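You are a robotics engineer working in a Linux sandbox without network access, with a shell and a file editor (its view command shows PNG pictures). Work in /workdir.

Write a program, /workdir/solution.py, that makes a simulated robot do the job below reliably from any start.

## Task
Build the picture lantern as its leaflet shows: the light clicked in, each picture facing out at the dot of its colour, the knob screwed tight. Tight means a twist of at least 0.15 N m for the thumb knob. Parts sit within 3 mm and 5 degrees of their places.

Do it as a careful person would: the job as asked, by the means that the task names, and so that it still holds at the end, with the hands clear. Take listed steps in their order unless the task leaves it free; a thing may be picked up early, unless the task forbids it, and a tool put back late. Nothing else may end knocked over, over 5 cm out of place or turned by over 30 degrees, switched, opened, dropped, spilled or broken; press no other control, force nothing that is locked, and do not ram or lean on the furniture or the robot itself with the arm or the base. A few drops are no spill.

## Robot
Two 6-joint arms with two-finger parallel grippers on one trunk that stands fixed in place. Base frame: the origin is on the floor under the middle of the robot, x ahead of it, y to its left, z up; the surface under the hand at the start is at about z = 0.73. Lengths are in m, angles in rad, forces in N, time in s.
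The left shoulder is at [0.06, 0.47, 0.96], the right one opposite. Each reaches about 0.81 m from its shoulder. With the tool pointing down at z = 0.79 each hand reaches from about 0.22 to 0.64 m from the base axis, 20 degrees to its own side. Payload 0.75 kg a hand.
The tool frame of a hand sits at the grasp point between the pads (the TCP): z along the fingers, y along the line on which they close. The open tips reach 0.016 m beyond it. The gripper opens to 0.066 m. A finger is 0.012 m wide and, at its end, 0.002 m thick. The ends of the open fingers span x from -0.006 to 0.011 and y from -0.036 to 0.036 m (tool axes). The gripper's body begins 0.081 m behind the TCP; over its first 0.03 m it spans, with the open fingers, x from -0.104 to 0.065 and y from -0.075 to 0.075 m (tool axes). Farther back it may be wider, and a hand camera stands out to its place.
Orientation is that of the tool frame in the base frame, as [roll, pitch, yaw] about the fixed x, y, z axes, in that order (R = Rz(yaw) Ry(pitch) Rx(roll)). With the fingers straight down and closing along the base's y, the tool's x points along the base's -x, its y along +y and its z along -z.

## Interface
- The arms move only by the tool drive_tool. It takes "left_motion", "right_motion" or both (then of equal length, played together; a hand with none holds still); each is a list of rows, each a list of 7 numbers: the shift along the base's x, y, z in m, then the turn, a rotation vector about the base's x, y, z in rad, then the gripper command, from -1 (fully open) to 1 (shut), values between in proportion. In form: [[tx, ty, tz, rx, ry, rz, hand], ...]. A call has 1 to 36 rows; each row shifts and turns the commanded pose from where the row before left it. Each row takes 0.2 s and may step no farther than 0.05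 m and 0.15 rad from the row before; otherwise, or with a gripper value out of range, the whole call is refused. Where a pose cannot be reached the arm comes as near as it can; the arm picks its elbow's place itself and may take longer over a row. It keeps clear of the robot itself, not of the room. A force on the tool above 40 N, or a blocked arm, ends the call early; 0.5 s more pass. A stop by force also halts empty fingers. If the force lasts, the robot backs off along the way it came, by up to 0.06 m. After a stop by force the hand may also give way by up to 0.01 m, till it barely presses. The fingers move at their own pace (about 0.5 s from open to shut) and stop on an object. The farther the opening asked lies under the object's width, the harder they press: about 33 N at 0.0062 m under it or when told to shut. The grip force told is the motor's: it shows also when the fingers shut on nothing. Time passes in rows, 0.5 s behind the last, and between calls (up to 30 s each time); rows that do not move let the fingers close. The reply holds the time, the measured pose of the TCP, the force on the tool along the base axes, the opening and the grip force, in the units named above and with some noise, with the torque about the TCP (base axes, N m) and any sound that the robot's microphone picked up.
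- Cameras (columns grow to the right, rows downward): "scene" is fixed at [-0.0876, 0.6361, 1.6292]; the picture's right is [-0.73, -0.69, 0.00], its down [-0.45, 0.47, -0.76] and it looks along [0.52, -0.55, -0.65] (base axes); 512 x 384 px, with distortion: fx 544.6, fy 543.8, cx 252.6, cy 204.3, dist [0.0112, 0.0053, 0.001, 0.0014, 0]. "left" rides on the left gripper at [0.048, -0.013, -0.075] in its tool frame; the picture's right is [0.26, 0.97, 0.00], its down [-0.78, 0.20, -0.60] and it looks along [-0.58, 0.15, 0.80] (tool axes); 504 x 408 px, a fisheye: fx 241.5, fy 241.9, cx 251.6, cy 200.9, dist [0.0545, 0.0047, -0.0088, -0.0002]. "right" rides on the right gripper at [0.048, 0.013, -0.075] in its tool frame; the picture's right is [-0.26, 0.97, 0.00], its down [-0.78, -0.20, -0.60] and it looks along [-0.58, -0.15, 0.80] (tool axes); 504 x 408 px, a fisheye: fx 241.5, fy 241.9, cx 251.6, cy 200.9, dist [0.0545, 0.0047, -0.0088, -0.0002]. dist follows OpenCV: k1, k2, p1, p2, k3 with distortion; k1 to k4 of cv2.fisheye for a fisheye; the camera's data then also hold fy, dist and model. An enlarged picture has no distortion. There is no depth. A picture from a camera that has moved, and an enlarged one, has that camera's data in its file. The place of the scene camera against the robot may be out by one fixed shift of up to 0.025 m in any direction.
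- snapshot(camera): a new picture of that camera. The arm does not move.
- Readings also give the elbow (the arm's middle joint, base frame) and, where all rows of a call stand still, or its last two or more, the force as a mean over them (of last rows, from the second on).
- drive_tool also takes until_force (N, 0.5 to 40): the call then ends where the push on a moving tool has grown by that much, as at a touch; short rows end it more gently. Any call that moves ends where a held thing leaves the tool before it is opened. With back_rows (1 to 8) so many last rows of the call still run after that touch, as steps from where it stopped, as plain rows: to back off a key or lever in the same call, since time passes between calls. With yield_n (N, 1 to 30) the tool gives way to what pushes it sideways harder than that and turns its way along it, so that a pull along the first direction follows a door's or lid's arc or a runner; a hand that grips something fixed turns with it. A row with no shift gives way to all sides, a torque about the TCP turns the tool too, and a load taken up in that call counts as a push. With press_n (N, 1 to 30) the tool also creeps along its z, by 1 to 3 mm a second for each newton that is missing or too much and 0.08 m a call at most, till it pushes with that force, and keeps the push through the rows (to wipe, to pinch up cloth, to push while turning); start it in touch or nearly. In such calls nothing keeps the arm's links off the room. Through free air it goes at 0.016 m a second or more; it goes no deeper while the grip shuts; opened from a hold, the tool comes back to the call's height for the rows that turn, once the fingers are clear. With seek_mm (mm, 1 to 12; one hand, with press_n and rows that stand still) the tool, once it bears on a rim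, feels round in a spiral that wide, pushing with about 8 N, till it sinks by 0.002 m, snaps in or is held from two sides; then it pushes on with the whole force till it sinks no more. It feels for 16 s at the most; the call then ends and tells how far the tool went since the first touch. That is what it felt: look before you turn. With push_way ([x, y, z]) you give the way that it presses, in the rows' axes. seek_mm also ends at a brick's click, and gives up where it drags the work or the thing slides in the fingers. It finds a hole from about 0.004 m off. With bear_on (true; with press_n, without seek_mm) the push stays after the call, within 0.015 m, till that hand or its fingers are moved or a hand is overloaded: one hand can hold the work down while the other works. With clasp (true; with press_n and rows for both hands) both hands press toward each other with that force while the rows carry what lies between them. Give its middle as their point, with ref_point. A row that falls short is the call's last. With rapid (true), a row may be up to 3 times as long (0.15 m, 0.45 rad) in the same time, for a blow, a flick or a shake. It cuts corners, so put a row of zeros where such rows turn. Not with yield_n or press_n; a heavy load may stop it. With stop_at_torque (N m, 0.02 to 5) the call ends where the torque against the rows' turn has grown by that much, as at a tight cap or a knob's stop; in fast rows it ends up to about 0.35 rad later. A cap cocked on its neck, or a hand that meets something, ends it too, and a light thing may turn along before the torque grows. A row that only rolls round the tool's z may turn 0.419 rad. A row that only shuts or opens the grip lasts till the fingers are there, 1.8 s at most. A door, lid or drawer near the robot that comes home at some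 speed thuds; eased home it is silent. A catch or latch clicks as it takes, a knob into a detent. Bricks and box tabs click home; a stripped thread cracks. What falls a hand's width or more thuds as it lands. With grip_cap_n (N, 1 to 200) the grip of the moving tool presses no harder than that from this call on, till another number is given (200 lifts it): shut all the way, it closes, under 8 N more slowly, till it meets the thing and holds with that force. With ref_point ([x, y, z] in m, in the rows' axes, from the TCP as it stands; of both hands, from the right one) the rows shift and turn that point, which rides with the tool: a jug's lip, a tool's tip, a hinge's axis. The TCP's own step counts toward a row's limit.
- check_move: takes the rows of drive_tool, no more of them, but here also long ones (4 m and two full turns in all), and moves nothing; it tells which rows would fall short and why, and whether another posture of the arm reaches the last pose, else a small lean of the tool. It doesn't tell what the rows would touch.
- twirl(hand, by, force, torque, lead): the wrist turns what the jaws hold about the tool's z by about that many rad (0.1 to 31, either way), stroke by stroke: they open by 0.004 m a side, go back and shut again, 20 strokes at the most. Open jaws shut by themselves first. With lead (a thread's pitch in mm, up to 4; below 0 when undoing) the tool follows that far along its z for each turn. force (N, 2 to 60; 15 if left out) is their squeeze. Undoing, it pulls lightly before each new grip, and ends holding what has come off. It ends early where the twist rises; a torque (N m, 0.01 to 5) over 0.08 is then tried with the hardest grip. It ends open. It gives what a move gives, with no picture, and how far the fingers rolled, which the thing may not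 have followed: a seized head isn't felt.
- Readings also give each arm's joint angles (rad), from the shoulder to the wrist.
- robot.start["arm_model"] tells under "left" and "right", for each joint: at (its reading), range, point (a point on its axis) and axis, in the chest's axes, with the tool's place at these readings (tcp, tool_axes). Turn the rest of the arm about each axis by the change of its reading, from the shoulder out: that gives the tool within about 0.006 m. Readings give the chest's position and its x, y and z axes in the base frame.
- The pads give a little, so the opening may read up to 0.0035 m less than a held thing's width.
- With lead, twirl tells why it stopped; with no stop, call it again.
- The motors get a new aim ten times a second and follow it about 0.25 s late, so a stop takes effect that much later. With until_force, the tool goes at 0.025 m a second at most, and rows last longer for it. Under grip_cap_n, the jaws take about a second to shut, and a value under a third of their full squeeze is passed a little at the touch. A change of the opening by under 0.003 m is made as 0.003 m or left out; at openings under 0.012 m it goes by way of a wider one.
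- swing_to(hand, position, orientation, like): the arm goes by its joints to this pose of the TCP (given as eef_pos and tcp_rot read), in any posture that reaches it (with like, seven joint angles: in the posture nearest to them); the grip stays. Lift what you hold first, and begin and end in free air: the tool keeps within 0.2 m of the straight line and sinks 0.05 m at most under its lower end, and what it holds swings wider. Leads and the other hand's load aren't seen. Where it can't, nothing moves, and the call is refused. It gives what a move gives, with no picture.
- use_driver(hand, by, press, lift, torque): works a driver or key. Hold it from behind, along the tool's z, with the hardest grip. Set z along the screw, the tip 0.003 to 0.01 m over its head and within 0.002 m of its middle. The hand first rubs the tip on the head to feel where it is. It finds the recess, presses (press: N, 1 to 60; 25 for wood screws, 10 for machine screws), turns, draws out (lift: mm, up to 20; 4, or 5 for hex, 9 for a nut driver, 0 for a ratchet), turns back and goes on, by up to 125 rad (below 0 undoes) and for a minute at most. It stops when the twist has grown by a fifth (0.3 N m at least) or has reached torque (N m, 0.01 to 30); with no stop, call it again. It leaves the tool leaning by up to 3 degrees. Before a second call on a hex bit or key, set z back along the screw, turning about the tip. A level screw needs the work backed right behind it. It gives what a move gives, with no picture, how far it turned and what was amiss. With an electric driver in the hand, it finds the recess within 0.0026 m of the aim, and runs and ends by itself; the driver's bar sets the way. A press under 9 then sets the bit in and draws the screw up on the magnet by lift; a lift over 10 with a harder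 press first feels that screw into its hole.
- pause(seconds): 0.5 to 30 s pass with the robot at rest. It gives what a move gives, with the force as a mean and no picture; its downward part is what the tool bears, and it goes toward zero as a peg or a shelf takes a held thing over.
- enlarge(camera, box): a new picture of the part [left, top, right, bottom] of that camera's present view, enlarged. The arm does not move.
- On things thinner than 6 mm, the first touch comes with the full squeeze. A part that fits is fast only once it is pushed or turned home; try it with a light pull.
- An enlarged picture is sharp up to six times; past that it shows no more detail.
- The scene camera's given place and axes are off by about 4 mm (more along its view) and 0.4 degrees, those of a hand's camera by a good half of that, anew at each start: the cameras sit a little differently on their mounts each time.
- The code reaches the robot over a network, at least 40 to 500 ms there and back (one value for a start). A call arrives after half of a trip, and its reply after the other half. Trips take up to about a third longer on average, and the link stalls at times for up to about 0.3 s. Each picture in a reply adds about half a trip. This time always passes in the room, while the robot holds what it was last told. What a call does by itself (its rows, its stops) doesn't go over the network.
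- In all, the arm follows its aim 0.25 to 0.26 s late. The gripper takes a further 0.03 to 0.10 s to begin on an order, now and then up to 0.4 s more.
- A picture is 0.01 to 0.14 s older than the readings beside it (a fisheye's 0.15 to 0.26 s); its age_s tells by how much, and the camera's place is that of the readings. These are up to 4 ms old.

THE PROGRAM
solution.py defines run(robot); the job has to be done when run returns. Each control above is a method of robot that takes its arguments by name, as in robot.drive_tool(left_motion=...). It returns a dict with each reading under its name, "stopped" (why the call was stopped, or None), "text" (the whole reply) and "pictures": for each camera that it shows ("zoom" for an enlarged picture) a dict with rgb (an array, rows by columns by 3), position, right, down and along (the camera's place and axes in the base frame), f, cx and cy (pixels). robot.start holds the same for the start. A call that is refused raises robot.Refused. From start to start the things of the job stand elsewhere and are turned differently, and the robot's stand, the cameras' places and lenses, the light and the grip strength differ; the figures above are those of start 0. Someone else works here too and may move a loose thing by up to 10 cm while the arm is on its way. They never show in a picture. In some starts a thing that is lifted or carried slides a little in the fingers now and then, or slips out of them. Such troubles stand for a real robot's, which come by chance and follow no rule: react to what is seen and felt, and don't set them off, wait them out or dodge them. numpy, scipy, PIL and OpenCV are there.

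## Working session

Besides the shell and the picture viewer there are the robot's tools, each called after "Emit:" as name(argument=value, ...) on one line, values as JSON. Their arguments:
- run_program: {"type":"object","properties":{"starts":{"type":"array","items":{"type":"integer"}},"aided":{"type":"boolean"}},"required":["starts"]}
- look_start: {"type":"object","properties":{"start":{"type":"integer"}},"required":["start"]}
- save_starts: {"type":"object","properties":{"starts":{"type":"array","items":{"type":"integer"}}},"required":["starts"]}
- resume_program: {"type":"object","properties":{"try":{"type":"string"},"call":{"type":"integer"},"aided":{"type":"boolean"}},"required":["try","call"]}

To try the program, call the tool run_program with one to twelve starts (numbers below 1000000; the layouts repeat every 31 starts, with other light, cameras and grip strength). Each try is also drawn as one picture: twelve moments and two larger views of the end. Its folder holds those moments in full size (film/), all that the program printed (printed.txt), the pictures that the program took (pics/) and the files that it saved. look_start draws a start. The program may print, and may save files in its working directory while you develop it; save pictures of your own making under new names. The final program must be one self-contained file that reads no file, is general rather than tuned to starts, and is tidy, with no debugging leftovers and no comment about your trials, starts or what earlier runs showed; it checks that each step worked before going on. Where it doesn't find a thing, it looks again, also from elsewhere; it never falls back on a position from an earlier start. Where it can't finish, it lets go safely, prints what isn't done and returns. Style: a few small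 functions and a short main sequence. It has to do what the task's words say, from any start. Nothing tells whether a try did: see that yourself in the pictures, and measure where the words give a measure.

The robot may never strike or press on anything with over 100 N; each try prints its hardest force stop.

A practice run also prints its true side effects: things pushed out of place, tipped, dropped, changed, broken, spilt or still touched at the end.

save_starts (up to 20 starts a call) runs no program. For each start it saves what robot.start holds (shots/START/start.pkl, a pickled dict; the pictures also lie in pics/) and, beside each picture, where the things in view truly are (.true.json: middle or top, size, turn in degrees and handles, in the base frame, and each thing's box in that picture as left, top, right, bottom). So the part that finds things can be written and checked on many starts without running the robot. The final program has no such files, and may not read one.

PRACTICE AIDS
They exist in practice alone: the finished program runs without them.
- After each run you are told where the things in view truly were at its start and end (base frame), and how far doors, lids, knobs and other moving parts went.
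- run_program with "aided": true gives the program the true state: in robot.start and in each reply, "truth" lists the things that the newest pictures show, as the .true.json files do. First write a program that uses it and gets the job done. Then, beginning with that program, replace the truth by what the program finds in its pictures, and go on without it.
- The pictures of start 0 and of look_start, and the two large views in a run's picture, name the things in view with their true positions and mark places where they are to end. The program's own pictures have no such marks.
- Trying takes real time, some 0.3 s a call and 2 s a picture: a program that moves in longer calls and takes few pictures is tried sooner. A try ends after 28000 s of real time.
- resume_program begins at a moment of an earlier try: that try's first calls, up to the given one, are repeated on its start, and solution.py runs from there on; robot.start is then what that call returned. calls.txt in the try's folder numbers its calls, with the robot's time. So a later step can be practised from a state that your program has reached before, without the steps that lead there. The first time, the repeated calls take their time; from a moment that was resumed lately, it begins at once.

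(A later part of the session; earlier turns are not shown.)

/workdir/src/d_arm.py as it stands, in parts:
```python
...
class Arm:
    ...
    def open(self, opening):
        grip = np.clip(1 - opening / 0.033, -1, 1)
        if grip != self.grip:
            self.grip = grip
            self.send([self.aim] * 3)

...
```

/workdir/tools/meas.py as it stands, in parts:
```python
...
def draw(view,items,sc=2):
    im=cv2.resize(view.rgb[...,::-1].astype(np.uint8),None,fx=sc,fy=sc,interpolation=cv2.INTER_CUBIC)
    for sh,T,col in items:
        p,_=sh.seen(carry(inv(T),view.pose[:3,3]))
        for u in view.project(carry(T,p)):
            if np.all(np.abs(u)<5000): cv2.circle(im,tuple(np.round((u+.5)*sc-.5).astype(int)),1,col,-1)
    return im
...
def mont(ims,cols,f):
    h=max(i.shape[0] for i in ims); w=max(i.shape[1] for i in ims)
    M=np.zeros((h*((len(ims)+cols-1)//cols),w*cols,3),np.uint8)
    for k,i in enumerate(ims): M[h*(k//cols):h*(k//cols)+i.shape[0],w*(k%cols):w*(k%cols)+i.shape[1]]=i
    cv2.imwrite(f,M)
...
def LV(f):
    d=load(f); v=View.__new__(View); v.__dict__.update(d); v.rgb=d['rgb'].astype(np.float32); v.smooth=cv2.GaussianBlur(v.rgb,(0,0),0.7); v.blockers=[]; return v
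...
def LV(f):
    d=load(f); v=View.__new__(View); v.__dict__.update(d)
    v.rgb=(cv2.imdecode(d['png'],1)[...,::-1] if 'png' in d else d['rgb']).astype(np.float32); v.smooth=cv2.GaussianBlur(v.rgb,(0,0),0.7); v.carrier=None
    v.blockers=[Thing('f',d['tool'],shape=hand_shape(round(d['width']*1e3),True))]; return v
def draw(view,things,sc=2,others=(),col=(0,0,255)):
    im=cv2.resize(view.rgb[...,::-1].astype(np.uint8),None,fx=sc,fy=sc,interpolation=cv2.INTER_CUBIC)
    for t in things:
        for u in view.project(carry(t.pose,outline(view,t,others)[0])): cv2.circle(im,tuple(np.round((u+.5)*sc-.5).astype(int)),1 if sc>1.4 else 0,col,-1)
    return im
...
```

View /workdir/tmp/m.png

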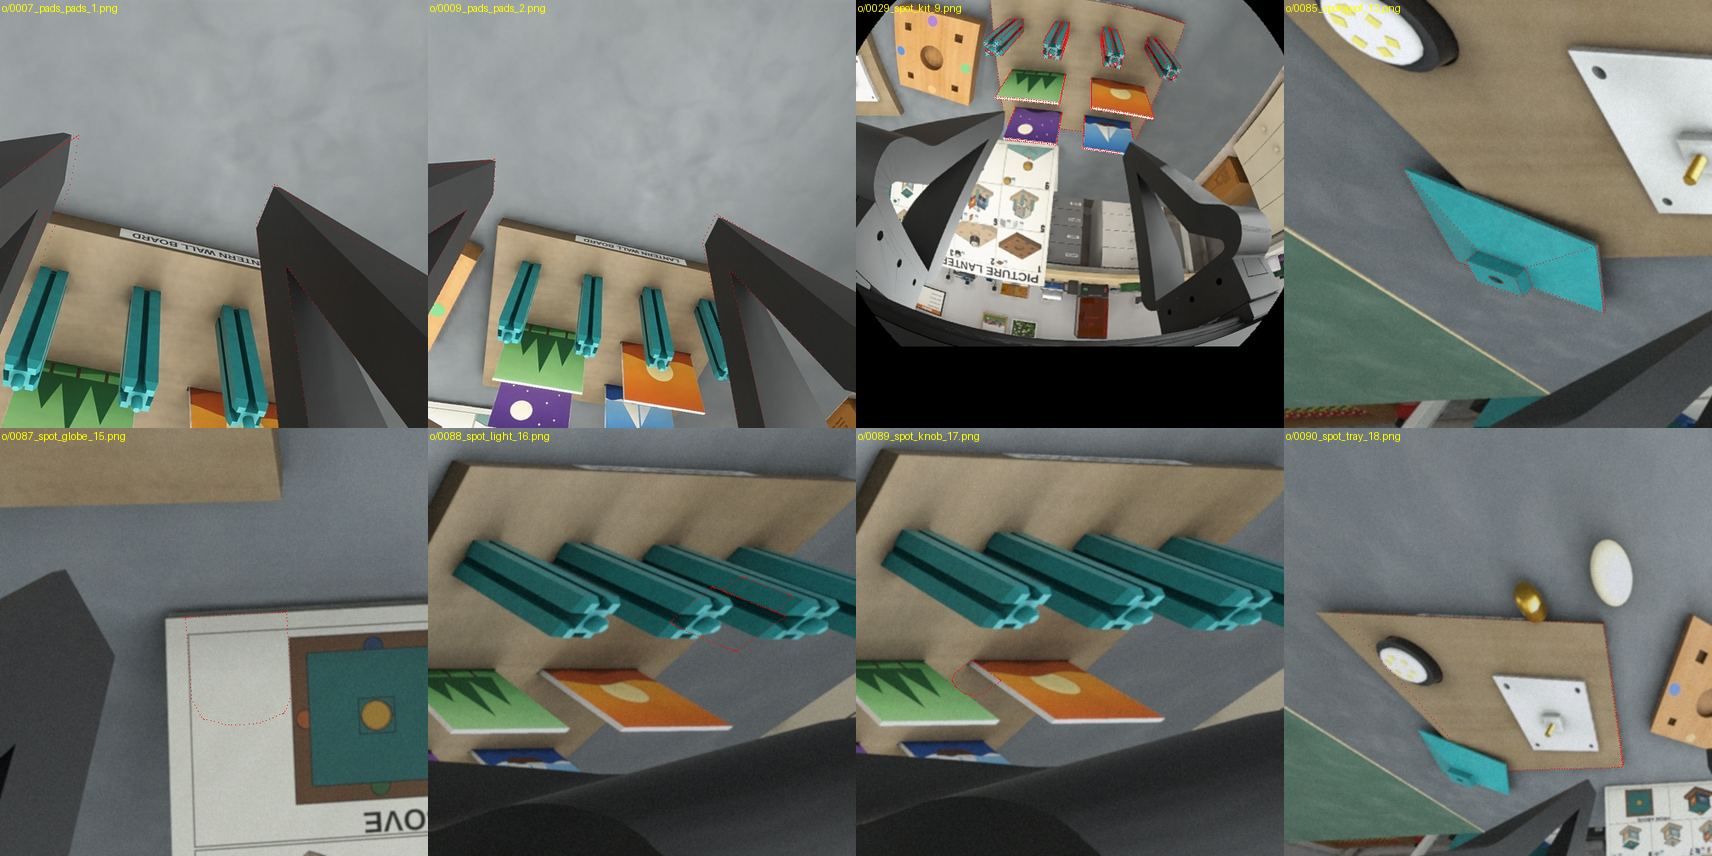

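View /workdir/tmp/m2.png

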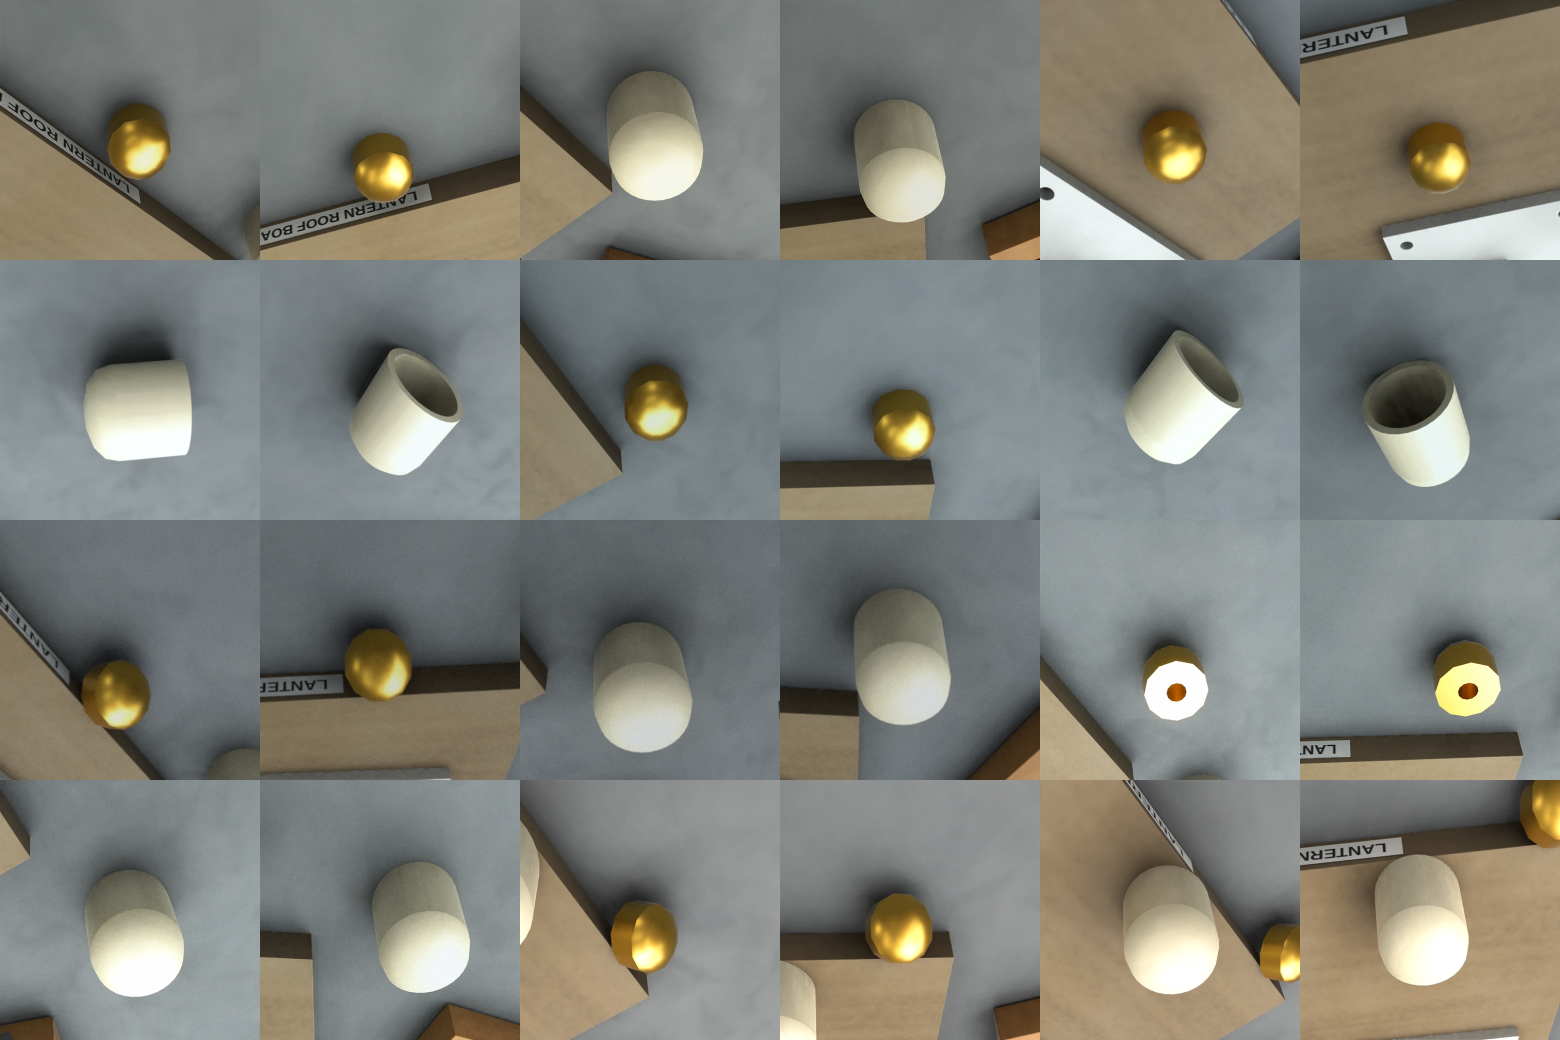

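```bash
cd /workdir; cat >> tools/meas.py <<'E'
class _A: pass
def RV(run,n):
    v=LV(f'/workdir/runs/{run}/v/{n:04d}.pkl'); v.arm=_A(); v.arm.grey=v.grey; return v
E
cat > tmp/a.py <<'E'
exec(open('/workdir/tools/meas.py').read())
import os
ims=[]
run='009_start8'
for n in sorted(os.listdir(f'runs/{run}/v'))[:8]:
    v=RV(run,int(n[:4])); print(n,v.width,(v.lag*1e3).round(1))
    v.rgb=255*(v.rgb/255)**.5
    ims.append(draw(v,[],1))
mont(ims[:4],4,'tmp/m.png')
for n in sorted(os.listdir(f'runs/{run}/v'))[8:40:4]: print((RV(run,int(n[:4])).lag*1e3).round(1))
E
python tmp/a.py
```

```text
0003.pkl 0.0 [ 0.   0.3 -0.3  0.2 -1.1 -1.4]
0005.pkl 0.015 [ 0.1  0.5  0.  -0.2 -0.4 -0.1]
0007.pkl 0.04 [ 0.   0.4  0.1  1.2 -0.1 -0.5]
0009.pkl 0.0659 [ 0.   0.4  0.2  0.7  0.2 -0.2]
0013.pkl 0.0 [-0.1 -0.   0.   0.3 -1.  -1.2]
0015.pkl 0.015 [ 0.  -0.1  0.   1.1 -1.2  0.8]
0017.pkl 0.04 [ 0.1 -0.1  0.2  1.1 -0.3 -0.9]
0019.pkl 0.0659 [ 0.  -0.1  0.4 -0.6 -1.4 -0.9]
[ 0.1 -0.1  0.2  0.1  0.4  0.9]
[ 0.2  0.4  0.5  0.9 -0.7  1.5]
[-0.3 -0.  -1.  -0.2  0.6 -0.7]
[ 1.1 -1.7  0.2 -1.9 -2.3  1.9]
[-0.2  0.4 -0.1  0.2 -1.6 -0.4]
[ 0.1 -0.   0.3 -3.2 -3.9 -0.7]
[-0.  -0.1  0.7  0.6 -1.9  0.5]
[ 0.  -0.1  1.1  1.  -2.7  0.5]
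```

View /workdir/tmp/m.png

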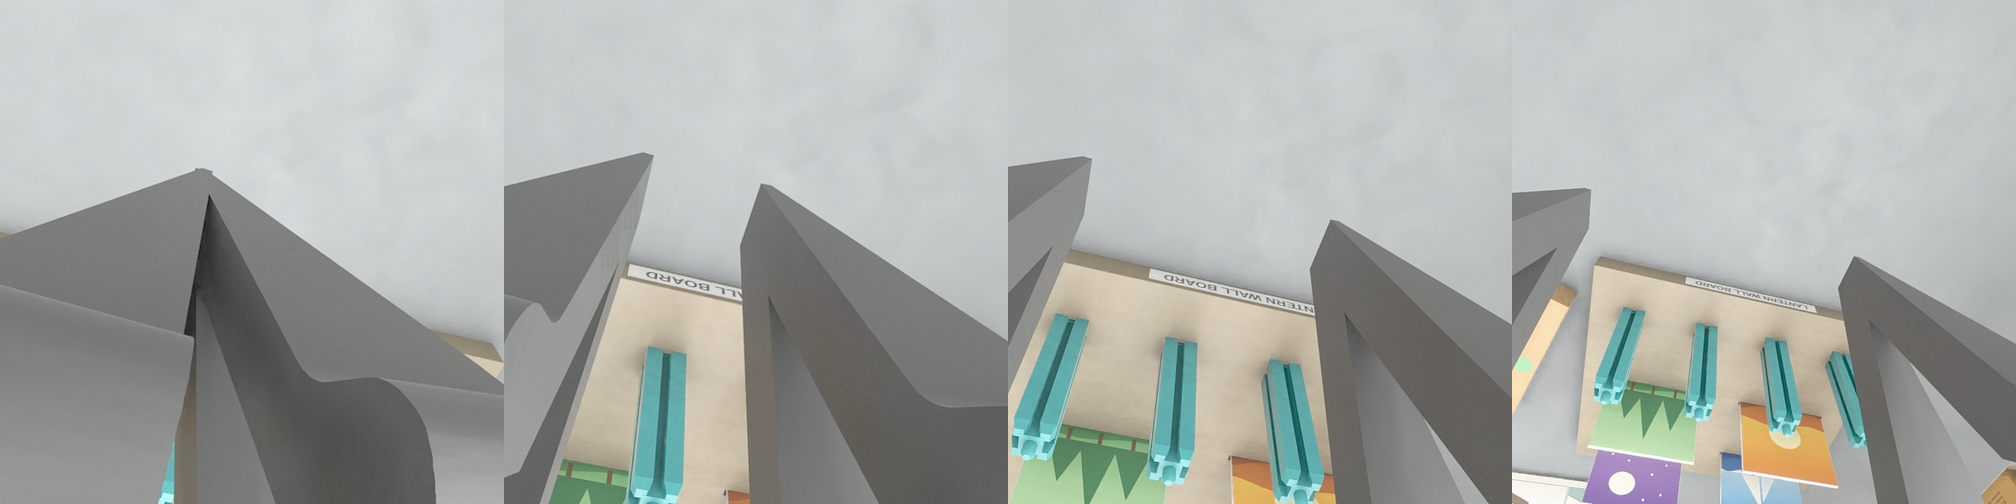

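```bash
cd /workdir && ls -la . src dev tools runs && wc -l src/*.py dev/*.py tools/*.py
```

```text
.:
total 92
drwxr-xr-x 10 agent agent  4096 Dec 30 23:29 .
drwxr-xr-x 22 root  root   4096 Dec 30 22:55 ..
drwxr-xr-x  2 agent agent  4096 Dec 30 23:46 dev
drwxr-xr-x  2 agent agent  4096 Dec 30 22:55 pics
drwxr-xr-x 22 agent agent  4096 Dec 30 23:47 runs
drwxr-xr-x 22 agent agent  4096 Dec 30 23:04 shots
-rw-r--r--  1 agent agent 45213 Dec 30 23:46 solution.py
drwxr-xr-x  3 agent agent  4096 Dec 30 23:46 src
drwxr-xr-x  3 agent agent  4096 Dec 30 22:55 start0
drwxr-xr-x  2 agent agent  4096 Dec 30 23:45 tmp
drwxr-xr-x  2 agent agent  4096 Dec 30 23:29 tools

dev:
total 24
drwxr-xr-x  2 agent agent 4096 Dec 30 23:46 .
drwxr-xr-x 10 agent agent 4096 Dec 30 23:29 ..
-rw-r--r--  1 agent agent 2461 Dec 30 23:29 collect.py
-rw-r--r--  1 agent agent 3816 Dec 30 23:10 k0.py
-rw-r--r--  1 agent agent  609 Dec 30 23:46 t1.py
-rw-r--r--  1 agent agent 2351 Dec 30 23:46 util.py

runs:
total 88
drwxr-xr-x 22 agent agent 4096 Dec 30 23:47 .
drwxr-xr-x 10 agent agent 4096 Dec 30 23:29 ..
drwxr-xr-x  4 agent agent 4096 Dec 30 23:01 001_start0
drwxr-xr-x  4 agent agent 4096 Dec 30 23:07 003_start0
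drwxr-xr-x  4 agent agent 4096 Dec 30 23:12 004_start0
drwxr-xr-x  4 agent agent 4096 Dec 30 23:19 005_start0
drwxr-xr-x  4 agent agent 4096 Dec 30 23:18 005_start1
drwxr-xr-x  4 agent agent 4096 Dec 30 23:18 005_start2
drwxr-xr-x  4 agent agent 4096 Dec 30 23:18 005_start3
drwxr-xr-x  4 agent agent 4096 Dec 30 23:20 006_start1
drwxr-xr-x  4 agent agent 4096 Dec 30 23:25 007_start0
drwxr-xr-x  4 agent agent 4096 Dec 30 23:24 007_start1
drwxr-xr-x  4 agent agent 4096 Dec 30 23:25 007_start2
drwxr-xr-x  4 agent agent 4096 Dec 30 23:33 008_start0
drwxr-xr-x  4 agent agent 4096 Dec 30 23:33 008_start14
drwxr-xr-x  4 agent agent 4096 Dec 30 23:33 008_start17
drwxr-xr-x  4 agent agent 4096 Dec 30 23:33 008_start4
drwxr-xr-x  4 agent agent 4096 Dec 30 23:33 008_start5
drwxr-xr-x  4 agent agent 4096 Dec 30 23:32 008_start8
drwxr-xr-x  6 agent agent 4096 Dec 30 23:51 009_start14
drwxr-xr-x  6 agent agent 4096 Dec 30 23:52 009_start4
drwxr-xr-x  6 agent agent 4096 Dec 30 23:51 009_start8

src:
total 72
drwxr-xr-x  3 agent agent 4096 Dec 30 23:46 .
drwxr-xr-x 10 agent agent 4096 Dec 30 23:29 ..
drwxr-xr-x  2 agent agent 4096 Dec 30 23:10 __pycache__
-rw-r--r--  1 agent agent 1509 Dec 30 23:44 a_geom.py
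-rw-r--r--  1 agent agent 3718 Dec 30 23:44 b_shape.py
-rw-r--r--  1 agent agent 4696 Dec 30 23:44 b_shape2.py
-rw-r--r--  1 agent agent 9019 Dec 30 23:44 c_view.py
-rw-r--r--  1 agent agent 9346 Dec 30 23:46 d_arm.py
-rw-r--r--  1 agent agent 5052 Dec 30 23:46 e_kinds.py
-rw-r--r--  1 agent agent 8909 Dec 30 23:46 f_bench.py

tools:
total 28
drwxr-xr-x  2 agent agent 4096 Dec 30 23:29 .
drwxr-xr-x 10 agent agent 4096 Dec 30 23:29 ..
-rw-r--r--  1 agent agent  508 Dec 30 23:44 build.py
-rw-r--r--  1 agent agent 3855 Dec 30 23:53 meas.py
-rw-r--r--  1 agent agent  544 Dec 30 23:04 mont.py
-rw-r--r--  1 agent agent  658 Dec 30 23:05 t1.py
-rw-r--r--  1 agent agent  868 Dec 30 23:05 t2.py
   72 src/a_geom.py
   83 src/b_shape.py
  111 src/b_shape2.py
  165 src/c_view.py
  183 src/d_arm.py
  101 src/e_kinds.py
  162 src/f_bench.py
   35 dev/collect.py
   73 dev/k0.py
   12 dev/t1.py
   40 dev/util.py
    8 tools/build.py
   67 tools/meas.py
   11 tools/mont.py
    7 tools/t1.py
   11 tools/t2.py
 1141 total
```

```bash
cd /workdir && cat src/a_geom.py src/b_shape.py src/b_shape2.py
```

```text
"""Builds the picture lantern with two arms, guided by shape fits in the hand cameras."""
import collections
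import functools
import itertools

import cv2
import numpy as np
from scipy.optimize import least_squares
from scipy.spatial import ConvexHull
from scipy.spatial.transform import Rotation

# ---------------------------------------------------------------- geometry

MM, DEG = 0.001, np.pi / 180
X, Y, Z = np.eye(3)
inv, norm = np.linalg.inv, np.linalg.norm


def rot(vector):
    return Rotation.from_rotvec(np.array(vector, float)).as_matrix()


def rotvec(R):
    return Rotation.from_matrix(R).as_rotvec()


def pose(position=(0, 0, 0), R=np.eye(3)):
    T = np.eye(4)
    T[:3, :3], T[:3, 3] = R, position
    return T


def turned(vector):
    return pose(R=rot(vector))


def carry(T, points):
    return np.asarray(points, float) @ T[:3, :3].T + T[:3, 3]


def between(A, B):
    """Shift and turn, in base axes, that lead from pose A to pose B."""
    return np.r_[B[:3, 3] - A[:3, 3], rotvec(B[:3, :3] @ A[:3, :3].T)]


def nudged(T, step):
    return pose(T[:3, 3] + step[:3], rot(step[3:]) @ T[:3, :3])


def raised(T, height):
    return pose(height * Z) @ T


def backed(T, length):
    return T @ pose(-length * Z)


def unit(v):
    return v / np.maximum(norm(v, axis=-1, keepdims=True), 1e-12)


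def bearing(v):
    return np.arctan2(v[1], v[0])


def wrapped(angle):
    return (angle + np.pi) % (2 * np.pi) - np.pi


def tilt(T):
    return np.arccos(np.clip(T[..., 2, 2], -1, 1))


# ---------------------------------------------------------------- shapes (given in mm)

def square(half, z, at=(0, 0)):
    a, b = np.broadcast_to(half, 2)
    return np.array([[at[0] + i * a, at[1] + j * b, z] for i, j in ((1, 1), (-1, 1), (-1, -1), (1, -1))])


def circle(radius, z, at=(0, 0), sides=24):
    a = np.arange(sides) * 2 * np.pi / sides
    return np.c_[at[0] + radius * np.cos(a), at[1] + radius * np.sin(a), np.full(sides, z)]


class Shape:
    """Convex solids that hide things, and points along edges with the two faces that meet there."""

    def __init__(self, spacing=3.0, margin=-0.15):
        self.spacing, self.margin = spacing * MM, margin * MM
        self.solids, self.corners, self.edges = [], np.zeros((0, 3)), np.zeros((0, 13))

    def line(self, a, b, face1, face2, sharp=True):
        count = max(1, round(norm(b - a) / self.spacing))
        points = a + np.outer((np.arange(count) + 0.5) / count, b - a)
        rest = np.tile(np.r_[unit(b - a), face1, face2, sharp], (count, 1))
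        self.edges = np.r_[self.edges, np.c_[points, rest]]

    def mark(self, ring, face=Z):
        """An outline drawn on a face, or the rim of a hole."""
        for a, b in zip(ring * MM, np.roll(ring, -1, 0) * MM):
            self.line(a, b, face, face)
        return self

    def solid(self, *rings, crease=25 * DEG):
        corners = np.concatenate(rings) * MM
        hull = ConvexHull(corners)
        self.solids.append(np.unique(hull.equations.round(6), axis=0))
        self.corners = np.r_[self.corners, corners]
        for i, j in zip(*np.nonzero(hull.neighbors > np.arange(len(hull.neighbors))[:, None])):
            face1, face2 = hull.equations[[i, hull.neighbors[i, j]], :3]
            if face1 @ face2 < 0.99999:
                self.line(*corners[np.delete(hull.simplices[i], j)], face1, face2, face1 @ face2 < np.cos(crease))
        return self

    def add(self, other, T=np.eye(4)):
        directions = (other.edges[:, 3:12].reshape(-1, 3) @ T[:3, :3].T).reshape(-1, 9)
        self.edges = np.r_[self.edges, np.c_[carry(T, other.edges[:, :3]), directions, other.edges[:, 12]]]
        self.solids += [planes @ inv(T) for planes in other.solids]
        self.corners = np.r_[self.corners, carry(T, other.corners)]
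        return self

    def points(self):
        return np.r_[self.corners, self.edges[::len(self.edges) // 250 + 1, :3]]

    def middle(self):
        return (self.corners.min(0) + self.corners.max(0)) / 2

    def radius(self):
        return norm(self.corners - self.middle, axis=1).max()

    def distance(self, points):
        return min((points @ planes[:, :3].T + planes[:, 3]).max(1).min() for planes in self.solids)

    def hides(self, eye, points):
        """Which points lie behind or inside a solid, seen from the eye."""
        hidden = np.zeros(len(points), bool)
        for planes in self.solids:
            start = points @ planes[:, :3].T + planes[:, 3] - self.margin
            slope = (eye - points) @ planes[:, :3].T + 1e-12
            cut = -start / slope
            hidden |= np.where(slope < 0, cut, 0).max(1).clip(0) < np.where(slope > 0, cut, 1).min(1).clip(None, 1)
        return hidden

    def seen(self, eye):
        """Points and directions of the edges that show from the eye."""
        sight = unit(eye - self.edges[:, :3])
        a, b = (sight * self.edges[:, 6:9]).sum(1), (sight * self.edges[:, 9:12]).sum(1)
        edges = self.edges[np.where(self.edges[:, 12] > 0, np.maximum(a, b) > 0.03, a * b < 0)]
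        edges = edges[~self.hides(eye, edges[:, :3])]
        return edges[:, :3], edges[:, 3:6]


def lathe(*profile, crease=25 * DEG, spacing=1.5):
    """A convex turned solid from (radius, height) pairs."""
    return Shape(spacing).solid(*(circle(*ring) for ring in profile), crease=crease)


def base_shape():
    shape = Shape().solid(square(75, 0), square(75, 26)).mark(circle(22.4, 26))
    for socket, dot in zip(square(46, 0), circle(63, 0, sides=4)):
        shape.mark(square(6.3, 26, socket)).mark(circle(8.5, 26, dot, 12))
    return shape


def post_shape():
    shape = Shape().solid(square(6, 0), square(6, 12)).solid(square(5, 12), square(5, 101))
    for corner in square(5.45, 0):
        shape.solid(square(3.55, 12, corner), square(3.55, 96, corner), square(2.05, 101, corner), crease=8 * DEG)
    return shape.solid(*(circle(r, z, sides=12) for r, z in ((3, 101), (3, 105), (1.6, 108.7))), crease=35 * DEG)


def plate_shape():
    shape = Shape().solid(square(57, 0), square(57, 7)).solid(square(12, 7), square(12, 19), square(10, 22))
    for hole in square(46, 0):
        shape.mark(circle(3.7, 7, hole, 12))
    return shape.add(lathe((3.9, 22), (3.9, 48.8), (3, 50)))


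def roof_shape():
    shape = Shape().solid(square(60, 0), square(60, 3), square(16, 22), crease=8 * DEG)
    return shape.solid(square(16, 22), square(16, 34)).mark(circle(4.7, 34, sides=12))


def pad_shape(opening):
    """The outlines of the two finger pads, in the tool frame."""
    shape = Shape(1.5)
    for side in (1, -1):
        tip1, tip2, heel1, heel2, apex, slot1, slot2 = (
            np.array([x, side * (opening / MM / 2 + 0.4 - z * 0.052), z]) * MM for x, z in
            ((9.5, 16), (-0.6, 16), (26.6, -42), (-15, -42), (4.2, -4.7), (13.1, -42), (-6, -42)))
        for a, b in ((tip1, tip2), (tip1, heel1), (tip2, heel2), (apex, slot1), (apex, slot2)):
            shape.line(a, b, -side * Y, -side * Y)
    return shape


@functools.cache
def hand_shape(opening_mm, fingers_only=False):
    """Fingers, rail, wrist and cameras, in the tool frame."""
    shape = Shape(7, margin=1.0)
    for side in (1, -1):
        shape.solid(*(square((wide, thick / 2), z, (at, side * (opening_mm + thick) / 2))
                      for z, at, wide, thick in ((16, 3.5, 6.5, 2.5), (-42, 6, 22, 21), (-81, 6, 22, 21))))
    if not fingers_only:
        shape.solid(square((25, 75), -81), square((25, 75), -115)).solid(square((32, 36), -115), square((32, 36), -230))
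        shape.solid(square((17, 24), -68, (48, 0)), square((17, 24), -108, (48, 0)))
        shape.solid(square((15, 30), -108, (-92, 0)), square((45, 30), -162, (-75, 0)))
    return shape


def box(low, high):
    low, high = np.array(low), np.array(high)
    return Shape(10).solid(*(square((high - low)[:2] / 2, z, (high + low)[:2] / 2) for z in (low[2], high[2])))


SHAPES = {
    "base": base_shape(), "post": post_shape(), "plate": plate_shape(), "roof": roof_shape(),
    "light": lathe((22, 0), (22, 24)).add(lathe((16, 24), (16, 31), (14.5, 33), crease=60 * DEG)),
    "globe": lathe((19.5, 0), (19.5, 32.5), (16, 40), (7, 43), crease=60 * DEG).mark(circle(16.6, 0), -Z),
    "knob": lathe((13.8, 0), (13.8, 13), (10.6, 17), (5.5, 19), crease=60 * DEG).mark(circle(4, 0, sides=12), -Z),
    "panel": Shape().solid(square((1.5, 40.5), 0), square((1.5, 40.5), 88)),
    "rack": Shape(5).solid(square((110, 125), 0), square((110, 125), 17)),
    "tray": Shape(5).solid(square((110, 145), 0), square((110, 145), 17)),
}


class Thing:
    """A shape with a pose, either in the room or on whatever carries it."""

    def __init__(self, kind, T=np.eye(4), carrier=None, shape=None):
        self.kind, self.shape, self.local, self.carrier = kind, shape or SHAPES[kind], T, carrier

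    @property
    def pose(self):
        return self.local if self.carrier is None else self.carrier.pose @ self.local

    @pose.setter
    def pose(self, T):
        self.local = T if self.carrier is None else inv(self.carrier.pose) @ T

    @property
    def middle(self):
        return carry(self.pose, self.shape.middle)

    @property
    def corners(self):
        return carry(self.pose, self.shape.corners)

    def attach(self, carrier):
        T, self.carrier = self.pose, carrier
        self.pose = T

    def hides(self, eye, points):
        back = inv(self.pose)
        return self.shape.hides(carry(back, eye), carry(back, points))

    def gap(self, shape, T):
        """About how far another shape at pose T stays from this thing."""
        M = inv(self.pose) @ T
        rough = self.shape.distance(carry(M, [shape.middle])) - shape.radius
        if rough > 0.03:
            return rough
        return min(self.shape.distance(carry(M, shape.points)), shape.distance(carry(inv(M), self.shape.points)))
```

```bash
cd /workdir && cat src/c_view.py
```

```text
# ---------------------------------------------------------------- pictures and shape fitting

class View:
    """A picture with its camera's pose and lens."""

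    def __init__(self, picture):
        self.rgb = np.asarray(picture["rgb"], np.float32)
        axes = np.c_[picture["right"], picture["down"], picture["along"]]
        self.pose = pose(picture["position"], Rotation.from_matrix(axes).as_matrix())
        self.focal = np.array([picture["f"], picture.get("fy", picture["f"])])
        self.centre = np.array([picture["cx"], picture["cy"]])
        self.dist = np.array(picture.get("dist", np.zeros(4)))
        self.fisheye = picture.get("model") == "fisheye"
        self.size = np.array(self.rgb.shape[1::-1])
        self.smooth, self.blockers, self.carrier = cv2.GaussianBlur(self.rgb, (0, 0), 0.7), [], None

    def project(self, points):
        local = (points - self.pose[:3, 3]) @ self.pose[:3, :3]
        flat, k = local[..., :2], self.dist
        if self.fisheye:
            radius = norm(flat, axis=-1, keepdims=True) + 1e-12
            angle = np.arctan2(radius, local[..., 2:]).clip(0, 1.5)
            flat = flat / radius * angle * np.polyval([*k[::-1], 1], angle ** 2)
        else:
            flat = flat / np.maximum(local[..., 2:], 1e-3)
            flat = flat * np.polyval([k[1], k[0], 1], (flat ** 2).sum(-1, keepdims=True).clip(0, 2))
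        return flat * self.focal + self.centre

    def scale(self, point):
        """Pixels per metre at this point."""
        return norm(self.project(point + 1e-4 * np.eye(3)) - self.project(point)) / 1e-4 / np.sqrt(2)

    def shows(self, points, others=()):
        """Which points are in the picture and not hidden by the fingers or other things."""
        eye, shown = self.pose[:3, 3], self.inside(self.project(points))
        sight = unit(points - eye)
        for other in (*self.blockers, *others):
            near = shown & (norm(np.cross(sight, other.middle - eye), axis=1) < other.shape.radius)
            if near.any():
                shown[near] = ~other.hides(eye, points[near])
        return shown

    def inside(self, pixels, border=3):
        return ((pixels > border) & (pixels < self.size - 1 - border)).all(-1)

    def sample(self, pixels, image=None):
        image = self.smooth if image is None else image
        return cv2.remap(image, pixels.astype(np.float32), None, cv2.INTER_LINEAR, borderMode=cv2.BORDER_REPLICATE)


def find_edges(view, points, directions, reach):
    """Across each model edge: its normal and the places and strengths of the three clearest steps."""
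    pixels = view.project(points)
    along = unit(view.project(points + 0.2 * MM * directions) - pixels)
    across = along[:, ::-1] * [1, -1]
    steps = np.arange(-reach - 1.5, reach + 2, 0.5)
    line = pixels[:, None] + steps[None, :, None] * across[:, None]
    profile = np.sqrt(sum(view.sample(line + k * along[:, None]) for k in (-2, -1, 0, 1, 2)) / 5 + 8)
    slope = norm(profile[:, 2:] - profile[:, :-2], axis=2)
    left, middle, right = slope[:, :-2], slope[:, 1:-1], slope[:, 2:]
    peaks = np.where((middle > left) & (middle >= right), middle, 0)
    places = steps[2:-2] + 0.25 * (right - left) / np.maximum(2 * middle - left - right, 1e-6)
    best = np.argsort(-peaks, axis=1)[:, :3]
    places = np.take_along_axis(places, best, 1) + (pixels * across).sum(1, keepdims=True)
    return across, places, np.take_along_axis(peaks, best, 1)


def outline(view, thing, others):
    """The thing's edge points that show in the view, with their directions, in its own frame."""
    points, directions = thing.shape.seen(carry(inv(thing.pose), view.pose[:3, 3]))
    shown = view.shows(carry(thing.pose, points), [other for other in others if other is not thing])
    return points[shown], directions[shown]


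def edge_terms(view, world, edges, scale):
    """Per model point: the pixels to its edge, their change per metre, a weight, and how well it hits."""
    across, places, strengths = edges
    pixels = view.project(world)
    gaps = places - (pixels * across).sum(1, keepdims=True)
    weights = strengths / (strengths + 0.3) / (1 + (gaps / scale) ** 2)
    pick = np.arange(len(gaps)), weights.argmax(1)
    slopes = ((view.project(world + 1e-5 * np.eye(3)[:, None]) - pixels) * across).sum(2).T / 1e-5
    hits = np.minimum(strengths[pick] / 0.2, 1) / (1 + (gaps[pick] / 1.5) ** 4)
    return gaps[pick], slopes, weights[pick] / max(scale, 1.0) / 2, hits


def fit(views, things, doubts, reaches=(12, 6, 3, 2), others=()):
    """Move the bodies named in doubts (things or cameras) till the things' edges lie on those in the pictures.

    Sets each thing's quality, the share of its edges that were found, and returns the fit's firmness.
    """
    bodies, spreads = list(doubts), np.concatenate([np.repeat(d, 6 // len(d)) for d in doubts.values()])
    moved = np.zeros((len(bodies), 6))
    for reach in reaches:
        found = []
        for view, thing in itertools.product(views, things):
            points, directions = outline(view, thing, others)
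            if len(points) > 5:
                edges = find_edges(view, carry(thing.pose, points), directions @ thing.pose[:3, :3].T, reach)
                found.append((view, thing, points, edges))
        for scale in reach * np.array([1, 0.7, 0.5, 0.4]):
            A, b, hits = [np.diag(1 / spreads)], [-moved.ravel() / spreads], {thing: [0.0] * 5 for thing in things}
            for view, thing, points, edges in found:
                world = carry(thing.pose, points)
                gaps, slopes, weights, hit = edge_terms(view, world, edges, scale)
                signs = [(body is thing or body is thing.carrier) - (body is view) for body in bodies]
                rows = [sign * np.c_[slopes, np.cross(world - body.pose[:3, 3], slopes)] for sign, body in zip(signs, bodies)]
                A.append(np.hstack(rows) * weights[:, None])
                b.append(gaps * weights)
                hits[thing] += hit.tolist()
            A, b = np.concatenate(A), np.concatenate(b)
            steps = np.linalg.solve(A.T @ A, A.T @ b).reshape(-1, 6)
            moved += steps
            for body, step in zip(bodies, steps):
                body.pose = nudged(body.pose, step)
    for thing in things:
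        thing.quality = np.mean(hits[thing])
    return np.linalg.cholesky(A.T @ A).T


def edge_field(view, scale):
    """Per pixel of the shrunk picture: the doubled direction of its edge, longer where it is clear."""
    image = np.sqrt(cv2.GaussianBlur(view.rgb, (0, 0), 0.5 / scale) + 8)
    image = cv2.warpAffine(image, np.eye(2, 3) * scale, tuple((view.size * scale).astype(int).tolist()))
    gx, gy = cv2.Sobel(image, -1, 1, 0) / 8, cv2.Sobel(image, -1, 0, 1) / 8
    xx, yy, xy = (gx * gx).sum(2), (gy * gy).sum(2), (gx * gy).sum(2)
    field = np.dstack([xx - yy, 2 * xy]) / (xx + yy + 0.06)[..., None]
    return cv2.GaussianBlur(field, (0, 0), 0.8)


def search(view, shape, guesses, span, keep, others=()):
    """The best places for the shape, shifting each guess across the line of sight."""
    eye, middle, found = view.pose[:3, 3], carry(guesses[0], shape.middle), []
    axes = np.linalg.svd([middle - eye])[2][1:]
    step = max(min(span / 12, shape.radius / 12), 1.5 / view.scale(middle))
    scale = 1.5 / (step * view.scale(middle))
    field = edge_field(view, scale)
    grid = np.array(list(itertools.product(np.arange(-span, span + step / 2, step), repeat=2)))
    for T in guesses:
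        points, directions = outline(view, Thing("guess", T, shape=shape), others)
        if len(points) < 10:
            continue
        stride = len(points) // 200 + 1
        points, directions = carry(T, points[::stride]), directions[::stride] @ T[:3, :3].T
        pixels = view.project(points)
        a, b = unit(view.project(points + 1e-4 * directions) - pixels).T
        slopes = (view.project(points + 1e-4 * axes[:, None]) - pixels) / 1e-4
        places = ((pixels + np.tensordot(grid, slopes, 1)) * scale).astype(np.float32)
        scores = (cv2.remap(field, places, None, cv2.INTER_LINEAR) * np.c_[b * b - a * a, -2 * a * b]).sum(2).mean(1)
        for _ in range(2):
            best = scores.argmax()
            found.append((scores[best], pose(grid[best] @ axes) @ T))
            scores[norm(grid - grid[best], axis=1) < 3 * step] = -1
    return [T for _, T in sorted(found, key=lambda f: -f[0])[:keep]], 1 / scale


def locate(views, thing, guesses, span, doubt=(0.02, 0.1), others=(), keep=4):
    """Trial copies of the thing, fitted from the most promising places near the guesses."""
    others = [other for other in others if other is not thing]
    places, coarse = search(views[0], thing.shape, guesses, span, keep, others)
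    trials = [Thing(thing.kind, T, shape=thing.shape) for T in places]
    for trial in trials:
        trial.firmness = fit(views, [trial], {trial: doubt}, (int(2 * coarse) + 5, 6, 3, 2), others)
    return sorted(trials, key=lambda trial: -trial.quality)
```

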